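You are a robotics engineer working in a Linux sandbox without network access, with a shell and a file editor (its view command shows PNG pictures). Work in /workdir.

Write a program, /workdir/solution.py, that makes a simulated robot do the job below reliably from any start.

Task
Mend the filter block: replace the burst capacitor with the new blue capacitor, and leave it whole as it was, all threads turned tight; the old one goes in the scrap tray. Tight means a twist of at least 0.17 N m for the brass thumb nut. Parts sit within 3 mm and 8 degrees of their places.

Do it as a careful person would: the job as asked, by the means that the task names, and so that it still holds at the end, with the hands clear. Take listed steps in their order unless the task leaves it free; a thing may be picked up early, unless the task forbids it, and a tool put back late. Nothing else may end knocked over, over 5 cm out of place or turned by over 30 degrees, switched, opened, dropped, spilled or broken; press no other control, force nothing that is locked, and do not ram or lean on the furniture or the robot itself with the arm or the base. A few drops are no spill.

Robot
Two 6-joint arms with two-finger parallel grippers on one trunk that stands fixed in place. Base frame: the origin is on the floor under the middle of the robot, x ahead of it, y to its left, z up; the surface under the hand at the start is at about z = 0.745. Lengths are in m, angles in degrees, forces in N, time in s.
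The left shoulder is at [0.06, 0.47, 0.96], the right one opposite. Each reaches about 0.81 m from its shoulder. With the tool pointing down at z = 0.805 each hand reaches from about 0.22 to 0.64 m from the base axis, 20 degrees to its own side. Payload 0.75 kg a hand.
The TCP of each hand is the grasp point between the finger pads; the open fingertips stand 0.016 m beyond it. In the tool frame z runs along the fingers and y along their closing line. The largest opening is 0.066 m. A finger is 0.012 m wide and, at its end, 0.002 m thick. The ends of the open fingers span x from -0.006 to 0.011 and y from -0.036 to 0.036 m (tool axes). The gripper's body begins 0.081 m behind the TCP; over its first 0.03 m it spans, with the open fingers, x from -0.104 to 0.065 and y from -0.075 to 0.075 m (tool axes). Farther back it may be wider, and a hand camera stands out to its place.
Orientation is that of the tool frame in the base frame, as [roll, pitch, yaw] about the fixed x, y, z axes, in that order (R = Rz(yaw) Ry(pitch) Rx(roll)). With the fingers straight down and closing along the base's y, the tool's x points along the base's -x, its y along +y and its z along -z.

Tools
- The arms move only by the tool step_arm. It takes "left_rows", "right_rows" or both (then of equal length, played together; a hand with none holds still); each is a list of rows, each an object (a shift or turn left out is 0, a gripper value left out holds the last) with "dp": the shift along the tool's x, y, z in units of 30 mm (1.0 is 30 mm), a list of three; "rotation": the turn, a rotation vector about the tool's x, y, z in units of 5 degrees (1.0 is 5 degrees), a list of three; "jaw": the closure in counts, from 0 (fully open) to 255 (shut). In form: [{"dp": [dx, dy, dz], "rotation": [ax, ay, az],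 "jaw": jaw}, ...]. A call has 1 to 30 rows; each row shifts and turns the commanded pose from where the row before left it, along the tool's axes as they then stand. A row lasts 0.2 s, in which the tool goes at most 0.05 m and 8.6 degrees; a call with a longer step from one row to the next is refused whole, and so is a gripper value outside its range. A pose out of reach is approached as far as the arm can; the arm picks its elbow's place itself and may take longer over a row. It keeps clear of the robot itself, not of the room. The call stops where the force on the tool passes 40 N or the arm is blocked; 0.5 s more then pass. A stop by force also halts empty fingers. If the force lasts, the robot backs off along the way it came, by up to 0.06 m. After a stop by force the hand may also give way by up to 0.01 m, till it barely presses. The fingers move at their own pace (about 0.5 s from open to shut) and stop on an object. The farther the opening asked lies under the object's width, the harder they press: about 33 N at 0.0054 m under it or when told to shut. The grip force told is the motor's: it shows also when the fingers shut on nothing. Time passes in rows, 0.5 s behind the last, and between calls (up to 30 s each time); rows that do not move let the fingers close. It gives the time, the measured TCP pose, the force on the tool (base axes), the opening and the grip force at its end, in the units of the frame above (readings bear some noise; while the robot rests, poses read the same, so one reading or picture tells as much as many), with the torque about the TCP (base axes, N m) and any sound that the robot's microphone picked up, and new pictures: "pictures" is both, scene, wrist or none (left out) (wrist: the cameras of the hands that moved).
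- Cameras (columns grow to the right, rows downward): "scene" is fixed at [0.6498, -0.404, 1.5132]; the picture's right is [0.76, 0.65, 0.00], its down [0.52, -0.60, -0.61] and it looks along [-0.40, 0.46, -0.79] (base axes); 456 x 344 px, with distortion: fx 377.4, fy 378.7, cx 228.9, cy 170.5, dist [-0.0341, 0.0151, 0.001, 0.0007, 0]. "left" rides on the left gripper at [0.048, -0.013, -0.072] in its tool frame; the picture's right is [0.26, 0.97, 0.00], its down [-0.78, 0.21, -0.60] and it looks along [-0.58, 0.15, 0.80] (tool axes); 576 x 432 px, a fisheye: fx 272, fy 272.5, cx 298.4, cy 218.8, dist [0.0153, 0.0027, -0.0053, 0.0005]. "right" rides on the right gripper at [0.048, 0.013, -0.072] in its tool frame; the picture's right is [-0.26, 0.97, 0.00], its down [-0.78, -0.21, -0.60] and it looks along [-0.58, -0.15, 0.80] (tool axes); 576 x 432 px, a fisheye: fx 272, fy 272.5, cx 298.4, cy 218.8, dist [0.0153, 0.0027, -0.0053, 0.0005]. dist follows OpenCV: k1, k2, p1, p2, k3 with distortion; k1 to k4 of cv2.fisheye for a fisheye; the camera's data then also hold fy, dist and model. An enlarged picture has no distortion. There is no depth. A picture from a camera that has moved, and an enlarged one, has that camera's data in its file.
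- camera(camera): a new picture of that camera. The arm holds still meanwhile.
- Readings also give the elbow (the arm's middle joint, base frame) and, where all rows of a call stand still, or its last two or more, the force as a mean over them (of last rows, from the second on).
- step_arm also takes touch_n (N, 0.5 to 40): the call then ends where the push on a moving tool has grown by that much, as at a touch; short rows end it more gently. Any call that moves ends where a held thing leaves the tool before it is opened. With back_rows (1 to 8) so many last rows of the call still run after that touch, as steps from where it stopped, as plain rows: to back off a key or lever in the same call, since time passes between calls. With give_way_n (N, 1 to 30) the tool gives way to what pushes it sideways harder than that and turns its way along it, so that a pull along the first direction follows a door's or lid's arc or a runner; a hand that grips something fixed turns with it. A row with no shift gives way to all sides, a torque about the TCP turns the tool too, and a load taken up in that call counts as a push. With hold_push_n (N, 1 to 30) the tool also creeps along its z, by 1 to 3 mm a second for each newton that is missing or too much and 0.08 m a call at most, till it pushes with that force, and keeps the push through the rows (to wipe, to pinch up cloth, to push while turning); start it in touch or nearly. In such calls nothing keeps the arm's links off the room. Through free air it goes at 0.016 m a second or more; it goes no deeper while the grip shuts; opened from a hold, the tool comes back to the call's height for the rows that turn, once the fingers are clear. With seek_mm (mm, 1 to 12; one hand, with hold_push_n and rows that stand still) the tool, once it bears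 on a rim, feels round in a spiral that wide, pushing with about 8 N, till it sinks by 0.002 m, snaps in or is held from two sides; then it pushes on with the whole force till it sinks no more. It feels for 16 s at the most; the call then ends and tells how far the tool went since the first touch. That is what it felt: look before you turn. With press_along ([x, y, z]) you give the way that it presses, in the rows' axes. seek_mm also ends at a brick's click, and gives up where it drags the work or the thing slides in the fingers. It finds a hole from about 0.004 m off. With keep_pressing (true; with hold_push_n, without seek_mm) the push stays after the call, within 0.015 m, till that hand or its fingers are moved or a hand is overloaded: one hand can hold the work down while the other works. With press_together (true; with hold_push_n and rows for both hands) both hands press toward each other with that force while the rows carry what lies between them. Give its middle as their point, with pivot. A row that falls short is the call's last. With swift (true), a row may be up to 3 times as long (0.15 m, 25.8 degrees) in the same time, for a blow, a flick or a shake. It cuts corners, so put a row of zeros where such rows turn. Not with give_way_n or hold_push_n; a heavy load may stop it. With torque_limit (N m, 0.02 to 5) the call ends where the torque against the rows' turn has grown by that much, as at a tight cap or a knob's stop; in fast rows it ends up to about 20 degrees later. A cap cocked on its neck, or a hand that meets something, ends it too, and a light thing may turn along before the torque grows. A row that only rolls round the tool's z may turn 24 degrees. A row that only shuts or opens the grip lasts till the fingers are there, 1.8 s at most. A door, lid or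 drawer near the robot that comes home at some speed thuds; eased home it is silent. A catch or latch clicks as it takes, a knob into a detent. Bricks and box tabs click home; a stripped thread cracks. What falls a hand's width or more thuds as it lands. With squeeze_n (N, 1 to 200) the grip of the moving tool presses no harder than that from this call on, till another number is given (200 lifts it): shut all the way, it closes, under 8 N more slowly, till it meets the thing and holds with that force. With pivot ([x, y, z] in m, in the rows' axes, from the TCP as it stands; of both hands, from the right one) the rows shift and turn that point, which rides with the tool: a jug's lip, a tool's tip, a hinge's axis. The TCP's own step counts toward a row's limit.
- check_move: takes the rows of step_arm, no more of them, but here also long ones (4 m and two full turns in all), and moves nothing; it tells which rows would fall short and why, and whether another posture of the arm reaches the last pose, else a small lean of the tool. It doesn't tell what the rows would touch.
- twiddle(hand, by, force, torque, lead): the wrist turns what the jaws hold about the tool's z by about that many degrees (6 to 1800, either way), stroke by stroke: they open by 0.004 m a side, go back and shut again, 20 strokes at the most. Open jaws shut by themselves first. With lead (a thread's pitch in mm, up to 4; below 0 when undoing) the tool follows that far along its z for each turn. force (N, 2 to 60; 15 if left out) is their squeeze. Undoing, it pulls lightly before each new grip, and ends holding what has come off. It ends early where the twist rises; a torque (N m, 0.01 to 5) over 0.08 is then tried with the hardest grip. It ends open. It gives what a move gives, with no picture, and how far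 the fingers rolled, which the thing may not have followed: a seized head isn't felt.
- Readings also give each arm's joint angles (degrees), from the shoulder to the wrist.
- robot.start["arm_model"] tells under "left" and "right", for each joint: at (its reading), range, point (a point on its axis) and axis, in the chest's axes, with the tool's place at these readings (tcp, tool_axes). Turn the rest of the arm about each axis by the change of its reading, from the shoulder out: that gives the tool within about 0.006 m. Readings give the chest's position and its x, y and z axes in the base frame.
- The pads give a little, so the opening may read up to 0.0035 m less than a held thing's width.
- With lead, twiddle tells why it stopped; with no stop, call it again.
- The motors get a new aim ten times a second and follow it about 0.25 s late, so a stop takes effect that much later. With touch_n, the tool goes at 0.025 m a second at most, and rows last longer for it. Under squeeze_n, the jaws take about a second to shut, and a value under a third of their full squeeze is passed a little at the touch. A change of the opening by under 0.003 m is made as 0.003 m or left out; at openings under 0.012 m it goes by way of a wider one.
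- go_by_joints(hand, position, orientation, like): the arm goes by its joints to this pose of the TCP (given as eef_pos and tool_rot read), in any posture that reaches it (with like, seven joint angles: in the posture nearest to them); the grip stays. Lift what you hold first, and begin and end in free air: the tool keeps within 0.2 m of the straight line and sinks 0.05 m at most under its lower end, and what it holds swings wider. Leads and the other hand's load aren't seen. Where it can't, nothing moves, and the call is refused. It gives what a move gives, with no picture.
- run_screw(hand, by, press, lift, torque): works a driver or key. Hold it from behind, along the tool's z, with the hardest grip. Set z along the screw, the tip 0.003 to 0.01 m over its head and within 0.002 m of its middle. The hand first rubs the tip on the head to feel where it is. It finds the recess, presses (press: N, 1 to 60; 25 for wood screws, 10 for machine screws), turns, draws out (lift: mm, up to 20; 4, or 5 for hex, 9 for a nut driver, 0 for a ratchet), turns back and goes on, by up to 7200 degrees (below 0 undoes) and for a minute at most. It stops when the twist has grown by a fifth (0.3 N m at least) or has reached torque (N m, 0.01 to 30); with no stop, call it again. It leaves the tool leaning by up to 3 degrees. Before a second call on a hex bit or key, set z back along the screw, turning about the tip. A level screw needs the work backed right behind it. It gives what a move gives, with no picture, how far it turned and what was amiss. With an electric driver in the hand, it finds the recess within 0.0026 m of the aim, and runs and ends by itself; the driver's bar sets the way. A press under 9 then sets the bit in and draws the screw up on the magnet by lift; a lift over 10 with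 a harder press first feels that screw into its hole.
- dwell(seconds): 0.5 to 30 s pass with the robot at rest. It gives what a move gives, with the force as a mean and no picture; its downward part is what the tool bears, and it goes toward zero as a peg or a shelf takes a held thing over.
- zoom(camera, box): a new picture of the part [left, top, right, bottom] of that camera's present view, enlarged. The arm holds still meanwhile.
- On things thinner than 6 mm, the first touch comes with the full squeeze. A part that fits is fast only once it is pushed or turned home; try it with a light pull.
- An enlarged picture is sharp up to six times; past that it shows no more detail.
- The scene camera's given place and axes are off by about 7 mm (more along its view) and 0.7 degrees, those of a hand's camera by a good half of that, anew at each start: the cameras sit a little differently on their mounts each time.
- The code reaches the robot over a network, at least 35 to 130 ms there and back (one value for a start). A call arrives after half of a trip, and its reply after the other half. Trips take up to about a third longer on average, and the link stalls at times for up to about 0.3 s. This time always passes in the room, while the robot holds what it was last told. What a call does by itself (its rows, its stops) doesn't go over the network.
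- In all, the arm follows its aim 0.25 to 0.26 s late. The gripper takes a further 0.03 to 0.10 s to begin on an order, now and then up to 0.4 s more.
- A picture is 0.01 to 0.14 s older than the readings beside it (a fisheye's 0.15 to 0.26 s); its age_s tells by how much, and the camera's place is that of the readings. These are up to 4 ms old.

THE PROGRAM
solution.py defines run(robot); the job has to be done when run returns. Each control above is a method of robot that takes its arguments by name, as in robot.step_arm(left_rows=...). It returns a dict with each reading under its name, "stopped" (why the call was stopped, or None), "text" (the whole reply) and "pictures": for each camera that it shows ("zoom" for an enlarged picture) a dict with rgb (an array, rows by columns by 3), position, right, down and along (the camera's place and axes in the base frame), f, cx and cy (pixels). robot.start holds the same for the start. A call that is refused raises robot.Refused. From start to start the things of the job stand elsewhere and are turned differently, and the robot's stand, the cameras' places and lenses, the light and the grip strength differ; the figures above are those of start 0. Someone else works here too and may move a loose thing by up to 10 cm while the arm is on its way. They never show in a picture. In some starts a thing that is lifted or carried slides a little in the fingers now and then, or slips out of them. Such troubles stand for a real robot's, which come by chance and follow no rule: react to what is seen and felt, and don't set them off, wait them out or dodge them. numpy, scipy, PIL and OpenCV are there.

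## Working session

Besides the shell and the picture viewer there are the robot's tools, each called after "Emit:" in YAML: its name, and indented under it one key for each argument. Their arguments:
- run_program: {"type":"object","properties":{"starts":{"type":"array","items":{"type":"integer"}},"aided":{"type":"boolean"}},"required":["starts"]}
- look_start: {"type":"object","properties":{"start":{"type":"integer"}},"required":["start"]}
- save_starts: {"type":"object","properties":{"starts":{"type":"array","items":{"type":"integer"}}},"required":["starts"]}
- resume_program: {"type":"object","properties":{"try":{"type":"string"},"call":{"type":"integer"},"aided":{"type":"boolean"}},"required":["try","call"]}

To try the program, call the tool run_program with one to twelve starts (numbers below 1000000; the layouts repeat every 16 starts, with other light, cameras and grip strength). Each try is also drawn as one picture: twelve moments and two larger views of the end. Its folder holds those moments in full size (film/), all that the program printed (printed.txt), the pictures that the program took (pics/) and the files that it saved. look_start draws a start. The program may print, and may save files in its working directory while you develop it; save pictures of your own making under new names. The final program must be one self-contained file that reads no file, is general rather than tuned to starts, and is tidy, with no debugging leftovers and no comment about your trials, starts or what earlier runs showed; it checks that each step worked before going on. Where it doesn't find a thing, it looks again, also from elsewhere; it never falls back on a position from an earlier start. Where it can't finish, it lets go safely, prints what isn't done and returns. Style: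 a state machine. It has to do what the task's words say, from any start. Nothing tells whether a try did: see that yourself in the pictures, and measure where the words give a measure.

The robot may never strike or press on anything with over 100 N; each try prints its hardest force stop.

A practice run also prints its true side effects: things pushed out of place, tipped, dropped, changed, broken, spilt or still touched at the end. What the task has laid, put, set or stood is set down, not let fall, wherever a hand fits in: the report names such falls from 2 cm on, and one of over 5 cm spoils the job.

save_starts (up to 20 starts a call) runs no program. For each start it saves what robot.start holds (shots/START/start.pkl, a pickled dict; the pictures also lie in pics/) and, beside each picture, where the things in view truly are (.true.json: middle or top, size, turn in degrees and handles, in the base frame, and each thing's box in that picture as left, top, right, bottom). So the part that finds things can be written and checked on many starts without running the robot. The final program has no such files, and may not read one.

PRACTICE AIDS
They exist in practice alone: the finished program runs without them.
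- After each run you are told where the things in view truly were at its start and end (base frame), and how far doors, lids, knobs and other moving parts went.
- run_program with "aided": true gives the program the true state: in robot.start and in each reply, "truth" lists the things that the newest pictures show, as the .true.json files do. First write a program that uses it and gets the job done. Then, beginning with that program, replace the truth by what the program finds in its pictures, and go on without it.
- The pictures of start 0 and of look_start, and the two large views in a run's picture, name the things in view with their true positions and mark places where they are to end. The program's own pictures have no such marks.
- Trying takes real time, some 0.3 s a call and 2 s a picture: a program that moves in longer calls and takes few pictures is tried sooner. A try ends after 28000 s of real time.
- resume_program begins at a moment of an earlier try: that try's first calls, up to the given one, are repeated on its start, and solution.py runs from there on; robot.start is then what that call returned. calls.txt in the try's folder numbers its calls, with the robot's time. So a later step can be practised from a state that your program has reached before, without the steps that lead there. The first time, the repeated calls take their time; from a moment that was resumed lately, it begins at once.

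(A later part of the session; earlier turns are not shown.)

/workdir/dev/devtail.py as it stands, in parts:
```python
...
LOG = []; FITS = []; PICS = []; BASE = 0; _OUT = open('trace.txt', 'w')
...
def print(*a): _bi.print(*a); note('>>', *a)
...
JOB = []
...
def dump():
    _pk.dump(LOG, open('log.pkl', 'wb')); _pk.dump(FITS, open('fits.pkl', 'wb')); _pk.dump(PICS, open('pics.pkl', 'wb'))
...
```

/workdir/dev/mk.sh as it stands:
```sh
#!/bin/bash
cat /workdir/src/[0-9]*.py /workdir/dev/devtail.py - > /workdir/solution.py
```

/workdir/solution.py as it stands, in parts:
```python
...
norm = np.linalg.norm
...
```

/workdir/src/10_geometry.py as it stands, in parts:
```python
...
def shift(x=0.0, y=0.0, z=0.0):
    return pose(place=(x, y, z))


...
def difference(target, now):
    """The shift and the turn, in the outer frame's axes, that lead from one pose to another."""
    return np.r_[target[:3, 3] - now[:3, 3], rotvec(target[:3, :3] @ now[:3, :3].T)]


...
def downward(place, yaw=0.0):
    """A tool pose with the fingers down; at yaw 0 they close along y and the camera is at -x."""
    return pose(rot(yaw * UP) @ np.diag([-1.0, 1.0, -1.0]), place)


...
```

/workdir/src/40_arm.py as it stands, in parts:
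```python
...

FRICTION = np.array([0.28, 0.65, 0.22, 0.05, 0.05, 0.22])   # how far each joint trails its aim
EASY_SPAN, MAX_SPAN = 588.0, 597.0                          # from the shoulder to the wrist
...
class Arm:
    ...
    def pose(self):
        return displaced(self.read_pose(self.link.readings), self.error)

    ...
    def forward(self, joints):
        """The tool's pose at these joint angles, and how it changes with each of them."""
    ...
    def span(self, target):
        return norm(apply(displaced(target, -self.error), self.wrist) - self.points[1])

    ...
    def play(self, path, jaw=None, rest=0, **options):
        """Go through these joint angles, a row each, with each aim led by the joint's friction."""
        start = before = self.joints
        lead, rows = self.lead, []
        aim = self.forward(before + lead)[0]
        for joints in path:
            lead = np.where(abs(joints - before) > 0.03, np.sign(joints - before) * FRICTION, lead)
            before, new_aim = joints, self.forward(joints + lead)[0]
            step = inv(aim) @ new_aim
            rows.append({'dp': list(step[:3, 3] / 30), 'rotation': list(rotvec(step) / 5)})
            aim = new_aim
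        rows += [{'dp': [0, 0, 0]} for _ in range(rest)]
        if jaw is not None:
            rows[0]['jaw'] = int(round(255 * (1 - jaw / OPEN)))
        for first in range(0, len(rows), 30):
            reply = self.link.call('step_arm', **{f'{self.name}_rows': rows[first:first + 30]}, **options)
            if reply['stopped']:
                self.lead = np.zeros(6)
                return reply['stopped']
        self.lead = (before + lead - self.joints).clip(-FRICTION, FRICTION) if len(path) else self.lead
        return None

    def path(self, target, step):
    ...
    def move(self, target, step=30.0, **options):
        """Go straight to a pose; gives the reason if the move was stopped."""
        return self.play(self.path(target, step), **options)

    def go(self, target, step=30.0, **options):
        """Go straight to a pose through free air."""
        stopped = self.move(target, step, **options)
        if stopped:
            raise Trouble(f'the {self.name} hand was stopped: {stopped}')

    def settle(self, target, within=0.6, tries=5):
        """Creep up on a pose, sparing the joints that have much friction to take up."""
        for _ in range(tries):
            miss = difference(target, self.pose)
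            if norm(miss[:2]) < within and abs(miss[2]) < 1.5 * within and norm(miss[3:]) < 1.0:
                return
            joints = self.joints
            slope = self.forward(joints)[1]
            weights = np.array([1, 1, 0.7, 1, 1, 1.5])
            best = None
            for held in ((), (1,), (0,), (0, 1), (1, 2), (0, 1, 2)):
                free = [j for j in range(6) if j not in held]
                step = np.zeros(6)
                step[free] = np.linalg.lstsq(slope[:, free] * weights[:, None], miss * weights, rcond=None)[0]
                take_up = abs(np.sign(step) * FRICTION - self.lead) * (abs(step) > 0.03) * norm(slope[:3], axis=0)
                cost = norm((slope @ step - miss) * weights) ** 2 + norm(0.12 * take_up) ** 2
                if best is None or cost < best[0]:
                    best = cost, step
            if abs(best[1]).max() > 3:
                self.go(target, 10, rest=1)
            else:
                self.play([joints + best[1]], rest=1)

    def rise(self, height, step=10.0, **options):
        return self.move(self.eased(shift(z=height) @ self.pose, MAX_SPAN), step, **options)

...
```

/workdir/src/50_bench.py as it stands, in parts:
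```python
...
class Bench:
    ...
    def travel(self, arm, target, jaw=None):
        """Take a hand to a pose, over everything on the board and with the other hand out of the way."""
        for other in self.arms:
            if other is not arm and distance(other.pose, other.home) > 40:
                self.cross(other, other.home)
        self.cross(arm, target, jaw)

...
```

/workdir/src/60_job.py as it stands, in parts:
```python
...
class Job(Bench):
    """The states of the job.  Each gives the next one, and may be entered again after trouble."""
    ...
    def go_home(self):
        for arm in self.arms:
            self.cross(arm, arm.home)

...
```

```bash
cd /workdir && cat runs/017_start13/steps.txt | tr -s ' '; echo; tail -10 runs/017_start6/steps.txt | tr -s ' '
```

```text
[0. 0. 0.] [ 0.1 -0.1 0. ] [0. 0. 0. 0. 0.] [-6. 0.5 0.4]
[0. 0. 0.] [ 0.2 -0.1 0. ] [ 0. 0.1 -0.1 0. 0. ] [-6.7 -0.2 0. ]
[0. 0. 0.] [ 0.2 -0.2 0. ] [ 0. 0.1 -0.1 0. 0. ] [-6.3 -0.1 -0.8]
[0. 0. 0.] [ 0.3 -0.3 0. ] [ 0. 0.1 -0.1 0. 0. ] [-5.8 -0.5 -1.3]
[-0.5 0. 0. ] [ 0.4 -0.3 0. ] [ 0.1 0.1 -0.1 0. 0. ] [-6.5 -0.7 -0.2]
[-1. 0. 0.] [ 0.8 -0.1 -0.2] [ 0.1 0.1 -0.1 0. -0.1] [-0.8 0.5 0.9]
[-1.5 0. 0. ] [ 0.8 -0.3 -0.3] [ 0.1 0.1 -0.1 0. -0.1] [0.5 1.2 0.9]
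[-2. 0. 0.] [ 0.2 -0.4 -2.5] [ 0.1 0.1 0.3 0. -0.4] [ 3.1 -0.1 0.5]
[-2.5 0. 0. ] [ 0. -0.4 -2.6] [ 0.1 0.1 0.3 0. -0.5] [ 4.2 -0.6 1.1]
[-3. 0. 0.] [-1. -0.6 -5.1] [ 0.1 0.1 0.8 0. -0.7] [ 4.6 -0.4 0.6]
[-3.5 0. 0. ] [-1.1 -0.7 -5.2] [ 0.1 0.1 0.8 0. -0.7] [4.1 0.7 0.5]
[-4. 0. 0.] [-2.5 -0.6 -8.4] [ 0.1 0.1 1.5 0. -1. ] [ 6.6 0.5 -0.3]
[-4.5 0. 0. ] [-2.6 -0.7 -8.8] [ 0.1 0.1 1.6 0. -1.1] [5.7 1. 0.1]
[-5. 0. 0.] [-3. -0.6 -9.6] [ 0.1 0.1 1.8 -0.1 -1.1] [6. 1.7 0.3]
[-5.5 0. 0. ] [ -3.6 -0.7 -10.8] [ 0.1 0. 2. -0.1 -1.3] [5.5 0.5 0.6]
[-6. 0. 0.] [ -4.9 -1. -13.2] [ 0.1 0. 2.5 -0.1 -1.5] [ 8.6 0.5 -1.7]
[-6.5 0. 0. ] [ -4.9 -1. -13.3] [ 0.1 0. 2.6 -0.1 -1.6] [8. 0.2 0.4]
[-7. 0. 0.] [ -4.9 -1.1 -13.2] [ 0.1 0. 2.6 -0.1 -1.6] [ 7.3 0.4 -0.3]

[-6.5 0. 0. ] [ -4.9 -1.1 -13. ] [ 0.1 0. 2.6 -0.1 -1.6] [ 6.8 -0.3 -0.5]
[-6. 0. 0.] [ -5. -1.2 -12.9] [ 0.1 -0.1 2.6 -0.1 -1.6] [6.8 0.3 0. ]
[-5.5 0. 0. ] [ -5.4 -1.2 -12.7] [ 0.1 -0.1 2.6 -0.1 -1.4] [ 0.5 -0.8 -0.1]
[-5. 0. 0.] [ -5.4 -1.1 -12.4] [ 0.1 -0.1 2.6 -0.1 -1.4] [-0.3 -0.8 -1.4]
[-4.5 0. 0. ] [ -4.6 -1.2 -10.8] [ 0.2 -0.1 2.3 -0.1 -1.2] [-3. 0.2 -1.6]
[-4. 0. 0.] [ -4.6 -1.3 -10.6] [ 0.2 -0.1 2.2 -0.1 -1.2] [-2.4 -0.1 -0.2]
[-3.5 0. 0. ] [-3.7 -1.2 -7.9] [ 0.2 -0.1 1.7 -0.1 -0.9] [-4.5 0.6 -0.7]
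[-3. 0. 0.] [-3.7 -1.2 -7.7] [ 0.2 -0.1 1.7 -0.1 -0.9] [-3.5 -0.9 -1.2]
[-2.5 0. 0. ] [-2.3 -1.2 -5.1] [ 0.2 -0.1 1.2 -0.1 -0.7] [-4.5 0.4 -1.1]
[-2. 0. 0.] [-1.7 -1.3 -3.8] [ 0.2 -0.1 0.9 -0.1 -0.5] [-5. -0.5 -1.1]
[-1.5 0. 0. ] [-0.9 -1.5 -1.2] [ 0.2 -0.1 0.5 -0.1 -0.3] [-5.9 -0.2 -0.1]
[-1. 0. 0.] [-0.7 -1.5 -1.2] [ 0.2 -0.1 0.4 -0.1 -0.3] [-5.6 0.2 0. ]
[-0.5 0. 0. ] [ 0.6 -1.5 -0.8] [ 0.2 0.2 -0.3 -0.1 0. ] [-6.3 1. -0.1]
[0. 0. 0.] [ 1.1 -1.5 -0.3] [ 0.2 0.4 -0.7 -0.1 0.2] [-7.2 -0.4 -0.4]

[ 0. 0. -1.5] [ 1.2 -1.5 -1.9] [ 0.2 0.6 -0.8 -0.1 0.3] [-5.4 0.5 -0.9]
[ 0. 0. -3.] [ 1.9 -1.7 -2.4] [ 0.2 0.7 -0.8 -0.1 0.1] [-4.8 0.9 1. ]
[ 0. 0. -4.5] [ 2. -1.5 -5.2] [ 0.2 1. -0.8 -0.1 0. ] [-5.1 0.3 0. ]
[ 0. 0. -6.] [ 3.5 -1.5 -5.2] [ 0.2 1. -0.8 -0.1 -0.5] [1.4 0.3 1.2]
[ 0. 0. -7.5] [ 3.9 -1.6 -5.5] [ 0.2 1. -0.8 -0.1 -0.6] [0.7 0.1 1. ]
[ 0. 0. -9.] [ 3.8 -1.7 -6.9] [ 0.2 1. -0.6 -0.1 -0.9] [1.1 0.5 0.2]
[ 0. 0. -10.5] [ 3.5 -1.9 -7.8] [ 0.2 1. -0.4 -0.1 -1.1] [ 1.4 -0.2 1.1]
[ 0. 0. -12.] [ 3.6 -2. -8.3] [ 0.2 1. -0.3 -0.1 -1.2] [-0.8 -0.3 0.5]
[ 0. 0. -13.5] [ 3.7 -2. -11.8] [ 0.2 1. 0.3 -0.1 -1.8] [-0.9 0.1 0.5]
[ 0. 0. -15.] [ 3.9 -2. -12. ] [ 0.2 1. 0.3 -0.1 -1.9] [-0.6 0. 1. ]
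[ 0. 0. -16.5] [ 3.3 -2. -14.5] [ 0.2 1.1 0.8 -0.1 -2.3] [0.3 0. 0.3]
[ 0. 0. -18.] [ 3.5 -2. -14.7] [ 0.2 1.1 0.8 -0.1 -2.4] [-0.8 0.5 0.9]
[ 0. 0. -19.5] [ 2.9 -2.2 -18.2] [ 0.2 1.1 1.4 -0.1 -2.9] [0.6 0.1 0.8]
[ 0. 0. -21.] [ 2.9 -2.2 -18.5] [ 0.2 1.1 1.4 -0.1 -3. ] [ 1. -0.7 1.3]
[ 0. 0. -22.5] [ 3.9 -1.9 -19. ] [ 0.2 1.2 1.5 -0.1 -3.3] [1.4 0.6 0.6]
[ 0. 0. -24.] [ 3.5 -2.1 -20.7] [ 0.2 1.2 1.8 -0.1 -3.6] [ 0.9 -0.3 0.5]

[ 0. 0. -22.5] [ 2.7 -2.2 -22. ] [ 0.3 1.3 1.8 -0.1 -3.4] [-3.8 0. -0.3]
[ 0. 0. -21.] [ 2. -2.2 -22.1] [ 0.3 1.3 1.8 -0.1 -3.2] [-4.3 0.7 0.5]
[ 0. 0. -19.5] [ 1.1 -2.2 -22.2] [ 0.3 1.3 1.8 -0.1 -2.9] [-3.7 -0.4 -0.1]
[ 0. 0. -18.] [ 0.6 -2.3 -21.2] [ 0.3 1.3 1.5 -0.1 -2.6] [-5.5 -0.1 0. ]
[ 0. 0. -16.5] [ 0.1 -2.3 -21. ] [ 0.3 1.3 1.5 -0.1 -2.4] [-5.8 -0.2 -1.1]
[ 0. 0. -15.] [ -0.1 -2.3 -20.8] [ 0.3 1.3 1.5 -0.1 -2.3] [-3.2 1. -0.7]
[ 0. 0. -13.5] [ -0.2 -2.2 -20.7] [ 0.3 1.3 1.4 -0.1 -2.2] [-3.1 0.3 -0.4]
[ 0. 0. -12.] [ -0.3 -2.2 -20.6] [ 0.3 1.3 1.4 -0.1 -2.1] [-1.8 0.3 -0.4]
[ 0. 0. -10.5] [ -0. -2.1 -17.7] [ 0.3 1.3 0.9 -0.1 -1.6] [-3.8 0.4 -0.7]
[ 0. 0. -9.] [ 0.1 -2.4 -16.4] [ 0.3 1.3 0.6 -0.1 -1.3] [-1.8 0.7 -0.7]
[ 0. 0. -7.5] [ -0.1 -2.4 -16.3] [ 0.3 1.3 0.6 -0.1 -1.3] [-1.9 -0.5 -0.4]
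[ 0. 0. -6.] [ -0.9 -2.3 -16.2] [ 0.3 1.3 0.6 -0.1 -1. ] [-2. -1. -1.4]
[ 0. 0. -4.5] [ -1.3 -2.3 -16. ] [ 0.3 1.3 0.5 -0.1 -0.8] [-2.4 -0.6 -1.4]
[ 0. 0. -3.] [ -0.5 -2.5 -12.7] [ 0.3 1.3 -0.1 -0.1 -0.3] [-2.2 0.5 -0.4]
[ 0. 0. -1.5] [ -0.4 -2.2 -11.4] [ 0.3 1.3 -0.3 -0.1 -0.1] [-3.4 0.3 -1.4]
[0. 0. 0.] [ -0.3 -2.5 -10. ] [ 0.3 1.3 -0.6 -0.1 0.1] [-2. 1.4 -1.4]

[0. 0.7 0. ] [-0.2 -2.6 -9.8] [ 0.3 1.3 -0.6 -0.1 0.1] [ 2.4 0.2 -1.7]
[0. 1.4 0. ] [-0.3 -2.6 -9.7] [ 0.3 1.3 -0.6 -0.1 0.2] [-2.3 0.6 -0.4]
[0. 2.1 0. ] [-0. -2.3 -9. ] [ 0.3 1.3 -0.7 -0.1 0.2] [-3.3 0.1 -1.3]
[0. 2.8 0. ] [ 0.1 -2.3 -8.9] [ 0.3 1.3 -0.7 -0.1 0.2] [-0.1 -0.1 -1.4]
[0. 3.5 0. ] [ 0.6 -2.4 -8.8] [ 0.3 1.3 -0.7 -0.1 0.1] [ 4.7 0.3 -0.4]
[0. 4.2 0. ] [ 0.6 -2.2 -8.7] [ 0.3 1.3 -0.7 -0.1 0.1] [ 1.8 -0.3 -0.2]
[0. 4.9 0. ] [ 0.6 -2.2 -8.6] [ 0.3 1.3 -0.7 -0.1 0.1] [-2. -0.5 -0.8]
[0. 5.6 0. ] [ 0.6 -1.5 -8.6] [ 0.2 1.2 -0.7 -0.1 0. ] [ 2.1 -0.3 0.2]
[0. 6.3 0. ] [ 0.6 -1. -8.6] [ 0.2 1.2 -0.7 -0.1 0. ] [ 1.7 -1.1 -0.4]
[0. 7. 0.] [ 0.8 -0.6 -8.5] [ 0.1 1.2 -0.7 -0.1 0. ] [ 0.8 -1.3 -1.5]
[0. 7.7 0. ] [ 0.8 0.1 -8.4] [ 0. 1.2 -0.7 -0.1 0. ] [-0.4 -0. -1. ]
[0. 8.4 0. ] [ 0.8 0.4 -8.2] [ 0. 1.2 -0.7 -0.1 0.1] [-0.3 -0. -1.2]
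[0. 9.1 0. ] [ 0.8 0.9 -8.1] [-0.1 1.2 -0.7 -0.1 0.1] [-0.5 -0.3 -0.1]
[0. 9.8 0. ] [ 0.8 1.8 -8. ] [-0.1 1.2 -0.8 -0.1 0.1] [-0.1 0.3 -1.2]

[0. 9.1 0. ] [ 0.7 2.3 -7.9] [-0.2 1.2 -0.8 -0.1 0.1] [-1.1 -0.8 -0.3]
[0. 8.4 0. ] [ 0.8 2.3 -7.8] [-0.2 1.2 -0.8 -0.1 0.1] [ 3.6 -0.1 -0.4]
[0. 7.7 0. ] [ 0.8 2.5 -7.8] [-0.2 1.2 -0.8 -0.1 0.1] [-0.2 -0.4 -0.4]
[0. 7. 0.] [ 0.8 2.5 -7.7] [-0.2 1.2 -0.8 -0.1 0.1] [0.6 0.4 0.4]
[0. 6.3 0. ] [ 0.3 2.5 -7.6] [-0.2 1.2 -0.8 -0.1 0.3] [-3.6 -0.3 -1.6]
[0. 5.6 0. ] [ 0.3 2.6 -7.4] [-0.2 1.2 -0.8 -0.1 0.3] [-3.4 0.3 -1.4]
[0. 4.9 0. ] [ 1.3 2.3 -7.3] [-0.2 1.2 -0.8 -0.1 0. ] [ 5. -0.1 -0.1]
[0. 4.2 0. ] [ 1.2 2.2 -7.3] [-0.2 1.2 -0.8 -0.1 0. ] [ 0.7 0.2 -0.8]
[0. 3.5 0. ] [ 1.2 2.2 -7.2] [-0.2 1.2 -0.8 -0.1 0. ] [ 0.1 -0.3 -0.5]
[0. 2.8 0. ] [ 0.9 2.2 -7.1] [-0.2 1.2 -0.8 -0.1 0.1] [-1.8 -0.2 -0.3]
[0. 2.1 0. ] [ 0.9 2.1 -7. ] [-0.2 1.2 -0.8 -0.1 0.2] [-2. -0.1 0. ]
[0. 1.4 0. ] [ 0.9 1.7 -7. ] [-0.1 1.2 -0.9 -0.1 0.2] [ 0.9 0.2 -1.2]
[0. 0.7 0. ] [ 0.8 1.3 -6.9] [-0.1 1.2 -0.9 -0.1 0.2] [-1.8 -0. 0. ]
[ 0. -0. 0.] [ 0.4 -0.5 -6.7] [ 0.1 1.2 -0.9 -0.1 0.4] [-3.9 0.6 -0.9]

[ 0. -0. -20.] [ 4.4 -0.2 -15.6] [ 0.1 1.5 0.2 -0.1 -2.1] [0.2 0.1 1.3]
[ 0. -0. -30.] [ 2.9 -0.6 -28.1] [ 0.1 1.7 2.1 -0.1 -4.1] [ 1.3 -0.5 1. ]
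[ 0. -0. 0.] [ -1.7 -0.7 -14.6] [ 0.1 1.8 -0.5 -0.1 0.3] [-1.5 1.4 -1.1]
[ 0. -0. -20.] [ 1.6 -0.8 -23.2] [ 0.1 1.7 1.2 -0.1 -2.6] [3.6 0.7 0.5]
[ 0. -0. -30.] [ 2.5 -0.9 -28.1] [ 0.1 1.7 2.1 -0.1 -4. ] [ 1. -0.3 1.1]
[ 0. -0. 0.] [ -2.5 -0.8 -15.6] [ 0.1 1.7 -0.3 -0.1 0.3] [-0.8 -0.2 -1.5]
[ 0. -0. -20.] [ 0.5 -0.9 -24.6] [ 0.2 1.7 1.5 -0.1 -2.7] [1.5 0.6 0.4]
[ 0. -0. -30.] [ 1.5 -1.3 -30.3] [ 0.2 1.7 2.7 -0.1 -4.4] [ 1.9 -0. 0.6]
[ 0. -0. 0.] [ -0.6 -1.2 -10.9] [ 0.2 1.7 -1.1 -0.1 0.7] [-1.4 0.4 -0.7]


[ 0. -0. -20.] [ 3.6 0.9 -16.9] [-0.1 1.1 1.2 -0.1 -2.8] [ 0.6 -0.2 0.7]
[ 0. -0. -30.] [ 3.7 0.8 -25.8] [-0.1 1.2 2.7 -0.1 -4.6] [ 0.6 -0.2 1. ]
[ 0. -0. 0.] [ -2.4 0.6 -14.7] [ 0. 1.3 0.4 -0.1 -0.3] [-0.9 0.3 -1.8]
[ 0. -0. -20.] [ 2. 0.3 -21.4] [ 0. 1.2 1.9 -0.1 -3.2] [3.4 0.5 0.3]
[ 0. -0. -30.] [ 2.7 0.4 -27.8] [ 0. 1.1 3.2 -0.1 -4.8] [2. 0.1 0.8]
[ 0. -0. 0.] [ -3.4 0.2 -17. ] [ 0. 1.2 0.9 -0.1 -0.5] [ 1.5 0.3 -1.7]
[ 0. -0. -20.] [ -0.3 -0. -26.1] [ 0. 1.1 2.9 -0.1 -3.7] [5.1 0.5 0.7]
[ 0. -0. -30.] [ 1.3 0.1 -30.5] [ 0. 1.1 3.8 -0.1 -5.2] [3.3 0.5 0.7]
[ 0. -0. 0.] [ -2.8 -0.2 -15.7] [ 0.1 1.2 0.8 -0.1 -0.6] [-0.6 0.2 -1.5]
```

```bash
cd /workdir && python3 - <<'E'
import re
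p='src/40_arm.py'; s=open(p).read()
s=s.replace("FRICTION = np.array([0.28, 0.65, 0.22, 0.05, 0.05, 0.22])","FRICTION = np.array([0.27, 0.72, 0.27, 0.05, 0.05, 0.25])")
s=s.replace("""        self.lead = (before + lead - self.joints).clip(-FRICTION, FRICTION) if len(path) else self.lead
        return None
""","""        moved = self.joints - start
        plain = (abs(moved) > 0.15) & (abs(before - start) < 0.5) & (len(path) == 1)
        self.lead = np.where(plain, np.sign(moved) * FRICTION, lead)
        return None
""")
s=s.replace("""            lead = np.where(abs(joints - before) > 0.03, np.sign(joints - before) * FRICTION, lead)
            before, new_aim = joints, self.forward(joints + lead)[0]
""","""            moves = abs(joints - before) > 0.04
            lead = np.where(moves, np.sign(joints - before) * FRICTION, lead)
            before, new_aim = np.where(moves, joints, before), self.forward(joints + lead)[0]
""")
open(p,'w').write(s)
E
dev/mk.sh <<'E'
def run(robot):
    JOB[:] = [Job(robot)]; J = JOB[0]
    FO = open('steps.txt', 'w'); rng = np.random.default_rng(1)
    def P(*a): _bi.print(*a, file=FO, flush=True)
    try:
        J.go_home()
        for a, places in ((J.arms[0], ((425, 30), (375, 94), (375, 194))), (J.arms[1], ((425, -34), (375, -84)))):
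            for x, y in places:
                for k in range(2):
                    T = downward((x + rng.normal() * 2, y + rng.normal() * 2, 70), -90 * a.side * k)
                    J.travel(a, shift(*rng.normal(size=2) * 30, 40) @ T)
                    a.go(shift(z=10) @ T, 20, rest=2)
                    P(a.name, x, y, 'span', round(a.span(T)), 'go', -difference(shift(z=10) @ T, a.pose))
                    for i in range(6):
                        n = len(LOG); a.settle(T, 0.5, 1)
                        if n == len(LOG): break
                        P('     settle', -difference(T, a.pose), a.lead[:3])
                    a.move(shift(z=-15) @ T, 2, touch_n=12)
                    P('     DOWN', -difference(shift(z=-15) @ T, a.pose))
    finally:
        dump()
E
```

```text
(no output)
```

Emit:
run_program:
  starts: [13,6]
  aided: true

```text
start 13: the program crashed; ended at 6 s after 2 calls; force stops 0; side effects: none; picture: runs/018_start13/film.png
truly, at the start (base frame, m): grey filter cover middle [0.425, 0.03, 0.8], turned -90.0 degrees; blue capacitor middle [0.347, 0.036, 0.768], turned -103.0 degrees; brass thumb nut middle [0.425, 0.094, 0.823], turned -90.0 degrees; brass thumb nut middle [0.425, -0.034, 0.823], turned -90.0 degrees; scrap tray top [0.448, -0.195, 0.761], turned -90.0 degrees; scrap tray middle [0.448, -0.195, 0.769], turned -90.0 degrees; filter block middle [0.453, 0.03, 0.793], turned -90.0 degrees; filter board middle [0.438, 0.03, 0.761], turned -90.0 degrees; speaker plug middle [0.578, -0.17, 0.752], turned -177.0 degrees; spare preamp valve middle [0.635, 0.245, 0.798], turned -90.0 degrees; dummy load middle [0.658, -0.09, 0.781], turned -90.0 degrees; spare rectifier valve middle [0.63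, 0.36, 0.815], turned -90.0 degrees; valve rack middle [0.615, 0.3, 0.756], turned -90.0 degrees
truly, at the end (base frame, m): grey filter cover middle [0.425, 0.03, 0.8], turned -90.0 degrees; blue capacitor middle [0.347, 0.036, 0.768], turned -103.0 degrees; brass thumb nut middle [0.425, 0.094, 0.823], turned -90.0 degrees; brass thumb nut middle [0.425, -0.034, 0.823], turned -90.0 degrees; scrap tray top [0.448, -0.195, 0.761], turned -90.0 degrees; scrap tray middle [0.448, -0.195, 0.769], turned -90.0 degrees; spare power valve middle [0.63, 0.42, 0.817], turned -90.0 degrees; spare rectifier valve middle [0.63, 0.36, 0.815], turned -90.0 degrees; valve rack middle [0.615, 0.3, 0.756], turned -90.0 degrees; speaker lead middle [0.624, -0.315, 0.748]; spare preamp valve middle [0.635, 0.245, 0.798], turned -90.0 degrees; speaker plug middle [0.578, -0.17, 0.752], turned -177.0 degrees; filter block middle [0.453, 0.03, 0.793], turned -90.0 degrees; filter board middle [0.438, 0.03, 0.761], turned -90.0 degrees; glass beaker middle [0.68, 0.505, 0.8], turned -90.0 degrees
Traceback (most recent call last):
  File "solution.py", line 1356, in run
    J.travel(a, shift(*rng.normal(size=2) * 30, 40) @ T)
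    ~~~~~~~~^^^^^^^^^^^^^^^^^^^^^^^^^^^^^^^^^^^^^^^^^^^^
  File "solution.py", line 978, in travel
    self.cross(arm, target, jaw)
    ~~~~~~~~~~^^^^^^^^^^^^^^^^^^
  File "solution.py", line 988, in cross
    arm.go(target, step, jaw=jaw, rest=2)
    ~~~~~~^^^^^^^^^^^^^^^^^^^^^^^^^^^^^^^
  File "solution.py", line 746, in go
    stopped = self.move(target, step, **options)
  File "solution.py", line 742, in move
    return self.play(self.path(target, step), **options)
                     ~~~~~~~~~^^^^^^^^^^^^^^
  File "solution.py", line 736, in path
    joints = self.inverse(pose(turn, start[:3, 3] + part * way[:3]), joints)
  File "solution.py", line 678, in inverse
    raise Trouble(f'the {self.name} hand cannot reach its goal')
<run_path>.Trouble: the left hand cannot reach its goal

start 6: the program crashed; ended at 6 s after 2 calls; force stops 0; side effects: none; picture: runs/018_start6/film.png
truly, at the start (base frame, m): grey filter cover middle [0.425, 0.03, 0.8], turned -90.0 degrees; blue capacitor middle [0.35, 0.137, 0.768], turned -171.0 degrees; brass thumb nut middle [0.425, 0.094, 0.823], turned -90.0 degrees; brass thumb nut middle [0.425, -0.034, 0.823], turned -90.0 degrees; scrap tray top [0.448, -0.195, 0.761], turned -90.0 degrees; filter block middle [0.453, 0.03, 0.793], turned -90.0 degrees; filter board middle [0.438, 0.03, 0.761], turned -90.0 degrees; scrap tray middle [0.448, -0.195, 0.769], turned -90.0 degrees; spare preamp valve middle [0.635, 0.245, 0.798], turned -90.0 degrees; valve rack middle [0.615, 0.3, 0.756], turned -90.0 degrees; spare rectifier valve middle [0.63, 0.36, 0.815], turned -90.0 degrees
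truly, at the end (base frame, m): grey filter cover middle [0.425, 0.03, 0.8], turned -90.0 degrees; blue capacitor middle [0.35, 0.137, 0.768], turned -171.0 degrees; brass thumb nut middle [0.425, 0.094, 0.823], turned -90.0 degrees; brass thumb nut middle [0.425, -0.034, 0.823], turned -90.0 degrees; scrap tray top [0.448, -0.195, 0.761], turned -90.0 degrees; scrap tray middle [0.448, -0.195, 0.769], turned -90.0 degrees; spare power valve middle [0.63, 0.42, 0.817], turned -90.0 degrees; spare rectifier valve middle [0.63, 0.36, 0.815], turned -90.0 degrees; valve rack middle [0.615, 0.3, 0.756], turned -90.0 degrees; speaker lead middle [0.624, -0.315, 0.748]; spare preamp valve middle [0.635, 0.245, 0.798], turned -90.0 degrees; speaker plug middle [0.578, -0.17, 0.752], turned -177.0 degrees; filter block middle [0.453, 0.03, 0.793], turned -90.0 degrees; filter board middle [0.438, 0.03, 0.761], turned -90.0 degrees
Traceback (most recent call last):
  File "solution.py", line 1356, in run
    J.travel(a, shift(*rng.normal(size=2) * 30, 40) @ T)
    ~~~~~~~~^^^^^^^^^^^^^^^^^^^^^^^^^^^^^^^^^^^^^^^^^^^^
  File "solution.py", line 978, in travel
    self.cross(arm, target, jaw)
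    ~~~~~~~~~~^^^^^^^^^^^^^^^^^^
  File "solution.py", line 988, in cross
    arm.go(target, step, jaw=jaw, rest=2)
    ~~~~~~^^^^^^^^^^^^^^^^^^^^^^^^^^^^^^^
  File "solution.py", line 746, in go
    stopped = self.move(target, step, **options)
  File "solution.py", line 742, in move
    return self.play(self.path(target, step), **options)
                     ~~~~~~~~~^^^^^^^^^^^^^^
  File "solution.py", line 736, in path
    joints = self.inverse(pose(turn, start[:3, 3] + part * way[:3]), joints)
  File "solution.py", line 678, in inverse
    raise Trouble(f'the {self.name} hand cannot reach its goal')
<run_path>.Trouble: the left hand cannot reach its goal
```

```bash
cd /workdir && cat runs/018_start13/steps.txt | tr -s ' '; echo; grep -v settle runs/018_start6/steps.txt | tr -s ' '; grep -c settle runs/018_start6/steps.txt
```

```text
0
```

```bash
cd /workdir && sed -i 's/J.travel(a, shift(\*rng.normal(size=2) \* 30, 40) @ T)/J.travel(a, shift(-40, 30 * a.side, 30) @ T)/; s/T = downward((x + rng.normal() \* 2, y + rng.normal() \* 2, 70)/T = downward((x + rng.normal() * 2, y + rng.normal() * 2, 55)/' solution.py && tail -22 solution.py > /tmp/exp_tail.py; head -3 /tmp/exp_tail.py
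```

```text
        dump(); note('real', _tm.time() - t, 'cpu', _tm.process_time())
def run(robot):
    JOB[:] = [Job(robot)]; J = JOB[0]
```

Emit:
run_program:
  starts: [13,6]
  aided: true

```text
start 13: the program ran to its end; ended at 126 s after 78 calls; force stops 0; side effects: none; picture: runs/019_start13/film.png
truly, at the start (base frame, m): grey filter cover middle [0.425, 0.03, 0.8], turned -90.0 degrees; blue capacitor middle [0.347, 0.036, 0.768], turned -103.0 degrees; brass thumb nut middle [0.425, 0.094, 0.823], turned -90.0 degrees; brass thumb nut middle [0.425, -0.034, 0.823], turned -90.0 degrees; scrap tray top [0.448, -0.195, 0.761], turned -90.0 degrees; scrap tray middle [0.448, -0.195, 0.769], turned -90.0 degrees; filter block middle [0.453, 0.03, 0.793], turned -90.0 degrees; filter board middle [0.438, 0.03, 0.761], turned -90.0 degrees; speaker plug middle [0.578, -0.17, 0.752], turned -177.0 degrees; spare preamp valve middle [0.635, 0.245, 0.798], turned -90.0 degrees; dummy load middle [0.658, -0.09, 0.781], turned -90.0 degrees; spare rectifier valve middle [0.63, 0.36, 0.815], turned -90.0 degrees; valve rack middle [0.615, 0.3, 0.756], turned -90.0 degrees
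truly, at the end (base frame, m): grey filter cover middle [0.425, 0.03, 0.8], turned -90.0 degrees; blue capacitor middle [0.347, 0.036, 0.768], turned -103.0 degrees; brass thumb nut middle [0.425, 0.094, 0.823], turned -90.0 degrees; brass thumb nut middle [0.425, -0.034, 0.823], turned -90.0 degrees; scrap tray top [0.448, -0.195, 0.761], turned -90.0 degrees; filter block middle [0.453, 0.03, 0.793], turned -90.0 degrees; scrap tray middle [0.448, -0.195, 0.769], turned -90.0 degrees; filter board middle [0.438, 0.03, 0.761], turned -90.0 degrees; speaker plug middle [0.578, -0.17, 0.752], turned -177.0 degrees; dummy load middle [0.658, -0.09, 0.781], turned -90.0 degrees; speaker lead middle [0.624, -0.315, 0.748]; blackened fuse middle [0.587, 0.215, 0.779], turned -90.0 degrees; spare power valve middle [0.63, 0.42, 0.817], turned -90.0 degrees; spare rectifier valve middle [0.63, 0.36, 0.815], turned -90.0 degrees; amplifier plug middle [0.755, 0.022, 0.793], turned -90.0 degrees; valve rack middle [0.615, 0.3, 0.756], turned -90.0 degrees
truly, parts that move: bench outlet switch turns from -12 (shut) to 12 (open) degrees: -12 at the start, -12 to -12 on the way, -12 at the end; test button slides from 0 (shut) to 2 (open) mm: -0 at the start, -0 to -0 on the way, -0 at the end; valve type knob turns from -50 (shut) to 100 (open) degrees: -0 at the start, -0 to -0 on the way, -0 at the end

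start 6: the program ran to its end; ended at 148 s after 95 calls; force stops 0; side effects: none; picture: runs/019_start6/film.png
truly, at the start (base frame, m): grey filter cover middle [0.425, 0.03, 0.8], turned -90.0 degrees; blue capacitor middle [0.35, 0.137, 0.768], turned -171.0 degrees; brass thumb nut middle [0.425, 0.094, 0.823], turned -90.0 degrees; brass thumb nut middle [0.425, -0.034, 0.823], turned -90.0 degrees; scrap tray top [0.448, -0.195, 0.761], turned -90.0 degrees; filter block middle [0.453, 0.03, 0.793], turned -90.0 degrees; filter board middle [0.438, 0.03, 0.761], turned -90.0 degrees; scrap tray middle [0.448, -0.195, 0.769], turned -90.0 degrees; spare preamp valve middle [0.635, 0.245, 0.798], turned -90.0 degrees; valve rack middle [0.615, 0.3, 0.756], turned -90.0 degrees; spare rectifier valve middle [0.63, 0.36, 0.815], turned -90.0 degrees
truly, at the end (base frame, m): grey filter cover middle [0.425, 0.03, 0.8], turned -90.0 degrees; blue capacitor middle [0.35, 0.137, 0.768], turned -171.0 degrees; brass thumb nut middle [0.425, 0.094, 0.823], turned -90.0 degrees; brass thumb nut middle [0.425, -0.034, 0.823], turned -90.0 degrees; scrap tray top [0.448, -0.195, 0.761], turned -90.0 degrees; filter block middle [0.453, 0.03, 0.793], turned -90.0 degrees; filter board middle [0.438, 0.03, 0.761], turned -90.0 degrees; scrap tray middle [0.448, -0.195, 0.769], turned -90.0 degrees; speaker plug middle [0.578, -0.17, 0.752], turned -177.0 degrees; dummy load middle [0.657, -0.09, 0.781], turned -90.0 degrees; speaker lead middle [0.624, -0.315, 0.748]; blackened fuse middle [0.587, 0.215, 0.779], turned -90.0 degrees; spare power valve middle [0.63, 0.42, 0.817], turned -90.0 degrees; spare rectifier valve middle [0.63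, 0.36, 0.815], turned -90.0 degrees; amplifier plug middle [0.755, 0.022, 0.793], turned -90.0 degrees; valve rack middle [0.615, 0.3, 0.756], turned -90.0 degrees
truly, parts that move: bench outlet switch turns from -12 (shut) to 12 (open) degrees: -12 at the start, -12 to -12 on the way, -12 at the end; test button slides from 0 (shut) to 2 (open) mm: -0 at the start, -0 to -0 on the way, -0 at the end; valve type knob turns from -50 (shut) to 100 (open) degrees: -0 at the start, -0 to -0 on the way, -0 at the end
```

```bash
cd /workdir && cat runs/019_start13/steps.txt | tr -s ' '; echo; grep -v settle runs/019_start6/steps.txt | tr -s ' '; grep -c settle runs/019_start6/steps.txt
```

```text
left 425 30 span 582 go [ 2.31 -1.04 -0.5 0.4 0.1 -0.2 ]
 settle [ 1.51 -2.14 1.9 0.1 0.3 0.3 ] [-0.27 0.72 0.27]
 settle [-1.49 1.96 -6.8 1.1 1.1 -0.21] [-0.27 0.72 0.27]
 settle [ 0.21 0.46 -1. 0.8 0.7 0.3 ] [-0.27 0.72 -0.27]
 settle [-0.49 -0.74 0.9 0.4 1. -0.3 ] [-0.27 0.72 -0.27]
 settle [0.21 0.26 1.2 0.7 0.8 0.1 ] [-0.27 0.72 0.27]
 settle [ 1.21 -0.34 -1.5 0.5 0.5 0.1 ] [-0.27 0.72 0.27]
 DOWN [ 1.41 -0.64 5.9 -0. -0.2 -0. ]
left 425 30 span 585 go [-1.46 -0.09 -2.5 0.1 0.1 0.2 ]
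 settle [-0.36 -1.39 2.9 -0.1 -0.1 0.1 ] [-0.27 0.72 0.27]
 settle [-0.36 1.31 -4.4 0.2 0.2 -0.1 ] [-0.27 0.72 0.27]
 settle [ 0.44 0.21 2.7 0. 0.3 -0.1 ] [-0.27 0.72 -0.27]
 settle [-0.16 1.01 -5.5 0. 0.3 -0.1 ] [-0.27 0.72 0.27]
 settle [ 0.54 -0.69 5.3 -0.1 0.3 -0.1 ] [-0.27 0.72 -0.27]
 settle [ 0.94 -0.89 1.6 -0.3 0.2 0.4 ] [-0.27 0.72 0.27]
 DOWN [-0.36 1.11 -0.6 -0. 0.3 -0. ]
left 375 94 span 504 go [-2.11 0.81 -2.9 0.1 0.2 -0.1 ]
 settle [ 0.09 -0.59 0.2 0. 0.1 -0.3 ] [-0.27 0.72 0.27]
 settle [-0.01 0.31 -0.5 0.2 0.1 0.2 ] [-0.27 0.72 0.27]
 DOWN [ 1.69 -0.89 1.9 -0.2 -0.2 0.1 ]
left 375 94 span 502 go [-3.23 -0.26 -2.6 0.2 0.7 -0.1 ]
 settle [ 0.37 -1.56 1.2 -0.1 0. -0.2 ] [-0.27 0.72 0.27]
 settle [ 0.07 0.84 -1.9 0.2 0. 0.3 ] [-0.27 0.72 0.27]
 settle [0.27 1.04 0.3 0.4 0.2 0.2 ] [-0.27 0.72 -0.27]
 settle [-0.13 0.24 0.4 0.2 0.3 -0.1 ] [-0.27 0.72 -0.27]
 DOWN [ 1.67 -0.46 2.1 -0.3 -0.3 -0.1 ]
left 375 194 span 434 go [-1.53 0.71 -4.8 0.7 0.6 -0.3 ]
 settle [ 1.17 -1.49 1.7 -0.1 -0.3 -0. ] [-0.27 0.72 0.27]
 settle [-0.03 0.01 -0.2 -0.1 -0. 0.3 ] [-0.27 0.72 0.27]
 DOWN [ 0.17 2.21 -0.9 0.2 0.4 -0.2 ]
left 375 194 span 433 go [-2.56 0.91 -2.7 0.2 0.2 -0.4 ]
 settle [0.04 0.01 0.1 0.1 0.2 0.2 ] [-0.27 0.72 0.27]
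 DOWN [ 1.54 -0.69 1.4 0. -0.2 0.1 ]
right 425 -34 span 578 go [ 2.97 1.93 0.4 -0.3 0.1 -0.3 ]
 settle [-0.63 -0.77 -4.8 -0.8 0.9 0.31] [-0.27 0.72 0.27]
 settle [-0.93 -0.77 -2.5 -0.8 1. -0.09] [-0.27 0.72 -0.27]
 settle [ 0.37 -0.27 -0.5 -0.6 0.9 -0.1 ] [-0.27 0.72 -0.27]
 settle [ 1.07 0.23 1.9 -0.4 0.7 -0.1 ] [-0.27 0.72 -0.27]
 settle [ 0.87 0.13 2. -0.5 0.8 0.4 ] [-0.27 0.72 0.27]
 settle [ 0.87 0.23 1.9 -0.4 0.8 -0.2 ] [-0.27 0.72 0.27]
 DOWN [-1.43 2.03 1. 0.5 -0.2 -0.1 ]
right 425 -34 span 580 go [-0.64 -1.6 -0.4 -0.1 0. -0.2 ]
 settle [ 0.06 0.7 -0.7 0. 0.4 -0.2 ] [-0.27 0.72 -0.27]
 settle [-0.44 -0.8 -2.3 -0.8 0.9 0.39] [-0.27 0.72 -0.27]
 settle [ 0.06 -0.7 -2.3 -0.8 0.7 -0.3 ] [-0.27 0.72 -0.27]
 settle [ 0.46 0. -2.2 -0.6 0.7 -0. ] [-0.27 0.72 -0.27]
 settle [ 0.66 0.5 5.1 -0.6 0.7 -0. ] [-0.27 0.72 -0.27]
 settle [ 0.06 1. 0.2 -0.3 0.9 -0. ] [-0.27 0.72 0.27]
 DOWN [-2.84 0.5 -1.9 -0.4 -0.1 0. ]
right 375 -84 span 510 go [-0.08 -2.22 -2.8 -0.2 0.2 0. ]
 settle [ 0.52 0.28 0.3 0.2 0.3 -0.1 ] [-0.27 0.72 0.27]
 settle [ 0.42 0.08 0.1 0.1 0.3 -0.2 ] [-0.27 0.72 0.27]
 DOWN [-0.68 0.68 1.3 0.3 0. 0.1 ]
right 375 -84 span 509 go [-0.64 -2.79 -2.5 0.2 0.1 0.1 ]
 settle [ 0.06 -0.49 -0.6 -0. 0.6 0.1 ] [-0.27 0.72 -0.27]
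 DOWN [ 0.46 3.11 1.3 0. 0.2 -0.2 ]

left 425 30 span 582 go [ 0.31 0.46 -1.9 0. -0.1 0.2 ]
 DOWN [-0.09 -0.84 3. -0.2 -0.1 -0.2 ]
left 425 30 span 585 go [-1.86 -0.19 -0.2 0.2 0.3 -0.1 ]
 DOWN [ 0.04 -0.99 0.9 -0.3 0.2 0.2 ]
left 375 94 span 504 go [-0.61 0.71 -4. 0.2 0.5 0.4 ]
 DOWN [-2.01 -0.19 0.5 0.1 0.2 -0.1 ]
left 375 94 span 502 go [-1.53 1.84 -2.8 0. 0.3 -0.2 ]
 DOWN [ 0.47 -0.36 1.9 -0.3 -0. 0.3 ]
left 375 194 span 434 go [-2.13 1.21 -4.1 0. 0.4 -0.2 ]
 DOWN [ 0.77 -1.19 2.5 -0. -0.3 -0.3 ]
left 375 194 span 433 go [-1.26 0.51 -4.4 0.2 0.7 0. ]
 DOWN [ 0.34 -2.19 3.9 -0.3 -0.2 0.1 ]
right 425 -34 span 579 go [ 1.77 0.43 0.3 -0.5 -0. 0. ]
 DOWN [ 0.17 0.03 3.6 0.1 0.1 -0. ]
right 425 -34 span 580 go [-2.14 0.7 0.4 -0.2 -0. 0. ]
 DOWN [ 1.46 1.2 3.2 0.3 -0.2 -0.1 ]
right 375 -84 span 511 go [-2.28 -1.32 -3.2 -0.3 0.2 -0.2 ]
 DOWN [ 0.22 0.68 2.1 -0.2 0.3 0.1 ]
right 375 -84 span 510 go [-2.24 -1.49 -3.9 -0.4 0.3 0.2 ]
 DOWN [ 1.36 1.51 2.7 0.5 -0.1 -0.1 ]
53
```

```bash
cd /workdir && python3 - <<'E'
p='src/40_arm.py'; s=open(p).read()
s=s.replace("[0.27, 0.72, 0.27, 0.05, 0.05, 0.25]","[0.25, 0.72, 0.17, 0.03, 0.03, 0.15]")
a=s.index("    def settle("); b=s.index("    def rise(")
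s=s[:a]+'''    def settle(self, target, within=0.6, height=2.5, tries=5):
        """Creep up on a pose.  The big joints move in jerks, so the wrist does as much as it can."""
        weights = 1 / np.array([within, within, height, 1.3, 1.3, 0.8])
        for _ in range(tries):
            miss = difference(target, self.pose) * weights
            if max(norm(miss[:2]), abs(miss[2]), norm(miss[3:5]), abs(miss[5])) < 1:
                return
            joints = self.joints
            slope = self.forward(joints)[1] * weights[:, None]
            options = []
            for big in ((), (0,), (2,), (1,), (0, 2), (0, 1), (1, 2), (0, 1, 2)):
                free, step = [*big, 3, 4, 5], np.zeros(6)
                step[free] = 0.9 * np.linalg.lstsq(slope[:, free], miss, rcond=None)[0]
                take_up = abs(np.sign(step) * FRICTION - self.lead) * abs(np.sign(step)) * norm(slope[:3], axis=0)
                options.append((norm(slope @ step - miss) ** 2 + norm(0.08 * take_up) ** 2 + 0.4 * len(big), step))
            step = min(options, key=lambda option: option[0])[1]
            if abs(step).max() > 3:
                self.go(target, 8, rest=1)
            else:
                self.play([joints + step / 2, joints + step], rest=1)

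    def sink(self, depth, step=2.0, **options):
        """Go straight down from where the hand is."""
        return self.move(shift(z=-depth) @ self.pose, step, **options)

'''+s[b:]
s=s.replace("plain = (abs(moved) > 0.15) & (abs(before - start) < 0.5) & (len(path) == 1)","plain = (abs(moved) > 0.15) & (len(path) <= 2)")
s=s.replace("moves = abs(joints - before) > 0.04","moves = abs(joints - before) > 0.02")
open(p,'w').write(s)
E
tail -21 /tmp/exp_tail.py | sed 's/a.settle(T, 0.5, 1)/a.settle(T, 0.5, 2.5, 1)/; s/a.move(shift(z=-15) @ T, 2, touch_n=12)/T = a.pose; a.sink(15, touch_n=12, rest=1)/' | dev/mk.sh; tail -8 solution.py
```

```text
                    for i in range(6):
                        n = len(LOG); a.settle(T, 0.5, 2.5, 1)
                        if n == len(LOG): break
                        P('     settle', -difference(T, a.pose), a.lead[:3])
                    T = a.pose; a.sink(15, touch_n=12, rest=1)
                    P('     DOWN', -difference(shift(z=-15) @ T, a.pose))
    finally:
        dump()
```

Emit:
run_program:
  starts: [13,6]
  aided: true

```text
start 13: the program ran to its end; ended at 138 s after 81 calls; force stops 0; side effects: none; picture: runs/020_start13/film.png
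truly, at the start (base frame, m): grey filter cover middle [0.425, 0.03, 0.8], turned -90.0 degrees; blue capacitor middle [0.347, 0.036, 0.768], turned -103.0 degrees; brass thumb nut middle [0.425, 0.094, 0.823], turned -90.0 degrees; brass thumb nut middle [0.425, -0.034, 0.823], turned -90.0 degrees; scrap tray top [0.448, -0.195, 0.761], turned -90.0 degrees; scrap tray middle [0.448, -0.195, 0.769], turned -90.0 degrees; filter block middle [0.453, 0.03, 0.793], turned -90.0 degrees; filter board middle [0.438, 0.03, 0.761], turned -90.0 degrees; speaker plug middle [0.578, -0.17, 0.752], turned -177.0 degrees; spare preamp valve middle [0.635, 0.245, 0.798], turned -90.0 degrees; dummy load middle [0.658, -0.09, 0.781], turned -90.0 degrees; spare rectifier valve middle [0.63, 0.36, 0.815], turned -90.0 degrees; valve rack middle [0.615, 0.3, 0.756], turned -90.0 degrees
truly, at the end (base frame, m): grey filter cover middle [0.425, 0.03, 0.8], turned -90.0 degrees; blue capacitor middle [0.347, 0.036, 0.768], turned -103.0 degrees; brass thumb nut middle [0.425, 0.094, 0.823], turned -90.0 degrees; brass thumb nut middle [0.425, -0.034, 0.823], turned -90.0 degrees; scrap tray top [0.448, -0.195, 0.761], turned -90.0 degrees; filter block middle [0.453, 0.03, 0.793], turned -90.0 degrees; scrap tray middle [0.448, -0.195, 0.769], turned -90.0 degrees; filter board middle [0.438, 0.03, 0.761], turned -90.0 degrees; speaker plug middle [0.578, -0.17, 0.752], turned -177.0 degrees; dummy load middle [0.658, -0.09, 0.781], turned -90.0 degrees; speaker lead middle [0.624, -0.315, 0.748]; blackened fuse middle [0.587, 0.215, 0.779], turned -90.0 degrees; spare power valve middle [0.63, 0.42, 0.817], turned -90.0 degrees; spare rectifier valve middle [0.63, 0.36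, 0.815], turned -90.0 degrees; amplifier plug middle [0.755, 0.022, 0.793], turned -90.0 degrees; valve rack middle [0.615, 0.3, 0.756], turned -90.0 degrees
truly, parts that move: bench outlet switch turns from -12 (shut) to 12 (open) degrees: -12 at the start, -12 to -12 on the way, -12 at the end; test button slides from 0 (shut) to 2 (open) mm: -0 at the start, -0 to -0 on the way, -0 at the end; valve type knob turns from -50 (shut) to 100 (open) degrees: -0 at the start, -0 to -0 on the way, -0 at the end

start 6: the program ran to its end; ended at 148 s after 85 calls; force stops 0; side effects: none; picture: runs/020_start6/film.png
truly, at the start (base frame, m): grey filter cover middle [0.425, 0.03, 0.8], turned -90.0 degrees; blue capacitor middle [0.35, 0.137, 0.768], turned -171.0 degrees; brass thumb nut middle [0.425, 0.094, 0.823], turned -90.0 degrees; brass thumb nut middle [0.425, -0.034, 0.823], turned -90.0 degrees; scrap tray top [0.448, -0.195, 0.761], turned -90.0 degrees; filter block middle [0.453, 0.03, 0.793], turned -90.0 degrees; filter board middle [0.438, 0.03, 0.761], turned -90.0 degrees; scrap tray middle [0.448, -0.195, 0.769], turned -90.0 degrees; spare preamp valve middle [0.635, 0.245, 0.798], turned -90.0 degrees; valve rack middle [0.615, 0.3, 0.756], turned -90.0 degrees; spare rectifier valve middle [0.63, 0.36, 0.815], turned -90.0 degrees
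truly, at the end (base frame, m): grey filter cover middle [0.425, 0.03, 0.8], turned -90.0 degrees; blue capacitor middle [0.35, 0.137, 0.768], turned -171.0 degrees; brass thumb nut middle [0.425, 0.094, 0.823], turned -90.0 degrees; brass thumb nut middle [0.425, -0.034, 0.823], turned -90.0 degrees; scrap tray top [0.448, -0.195, 0.761], turned -90.0 degrees; filter block middle [0.453, 0.03, 0.793], turned -90.0 degrees; filter board middle [0.438, 0.03, 0.761], turned -90.0 degrees; scrap tray middle [0.448, -0.195, 0.769], turned -90.0 degrees; speaker plug middle [0.578, -0.17, 0.752], turned -177.0 degrees; dummy load middle [0.657, -0.09, 0.781], turned -90.0 degrees; speaker lead middle [0.624, -0.315, 0.748]; blackened fuse middle [0.587, 0.215, 0.779], turned -90.0 degrees; spare power valve middle [0.63, 0.42, 0.817], turned -90.0 degrees; spare rectifier valve middle [0.63, 0.36, 0.815], turned -90.0 degrees; valve rack middle [0.615, 0.3, 0.756], turned -90.0 degrees; amplifier plug middle [0.755, 0.022, 0.793], turned -90.0 degrees
truly, parts that move: bench outlet switch turns from -12 (shut) to 12 (open) degrees: -12 at the start, -12 to -12 on the way, -12 at the end; test button slides from 0 (shut) to 2 (open) mm: -0 at the start, -0 to -0 on the way, -0 at the end; valve type knob turns from -50 (shut) to 100 (open) degrees: -0 at the start, -0 to -0 on the way, -0 at the end
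```

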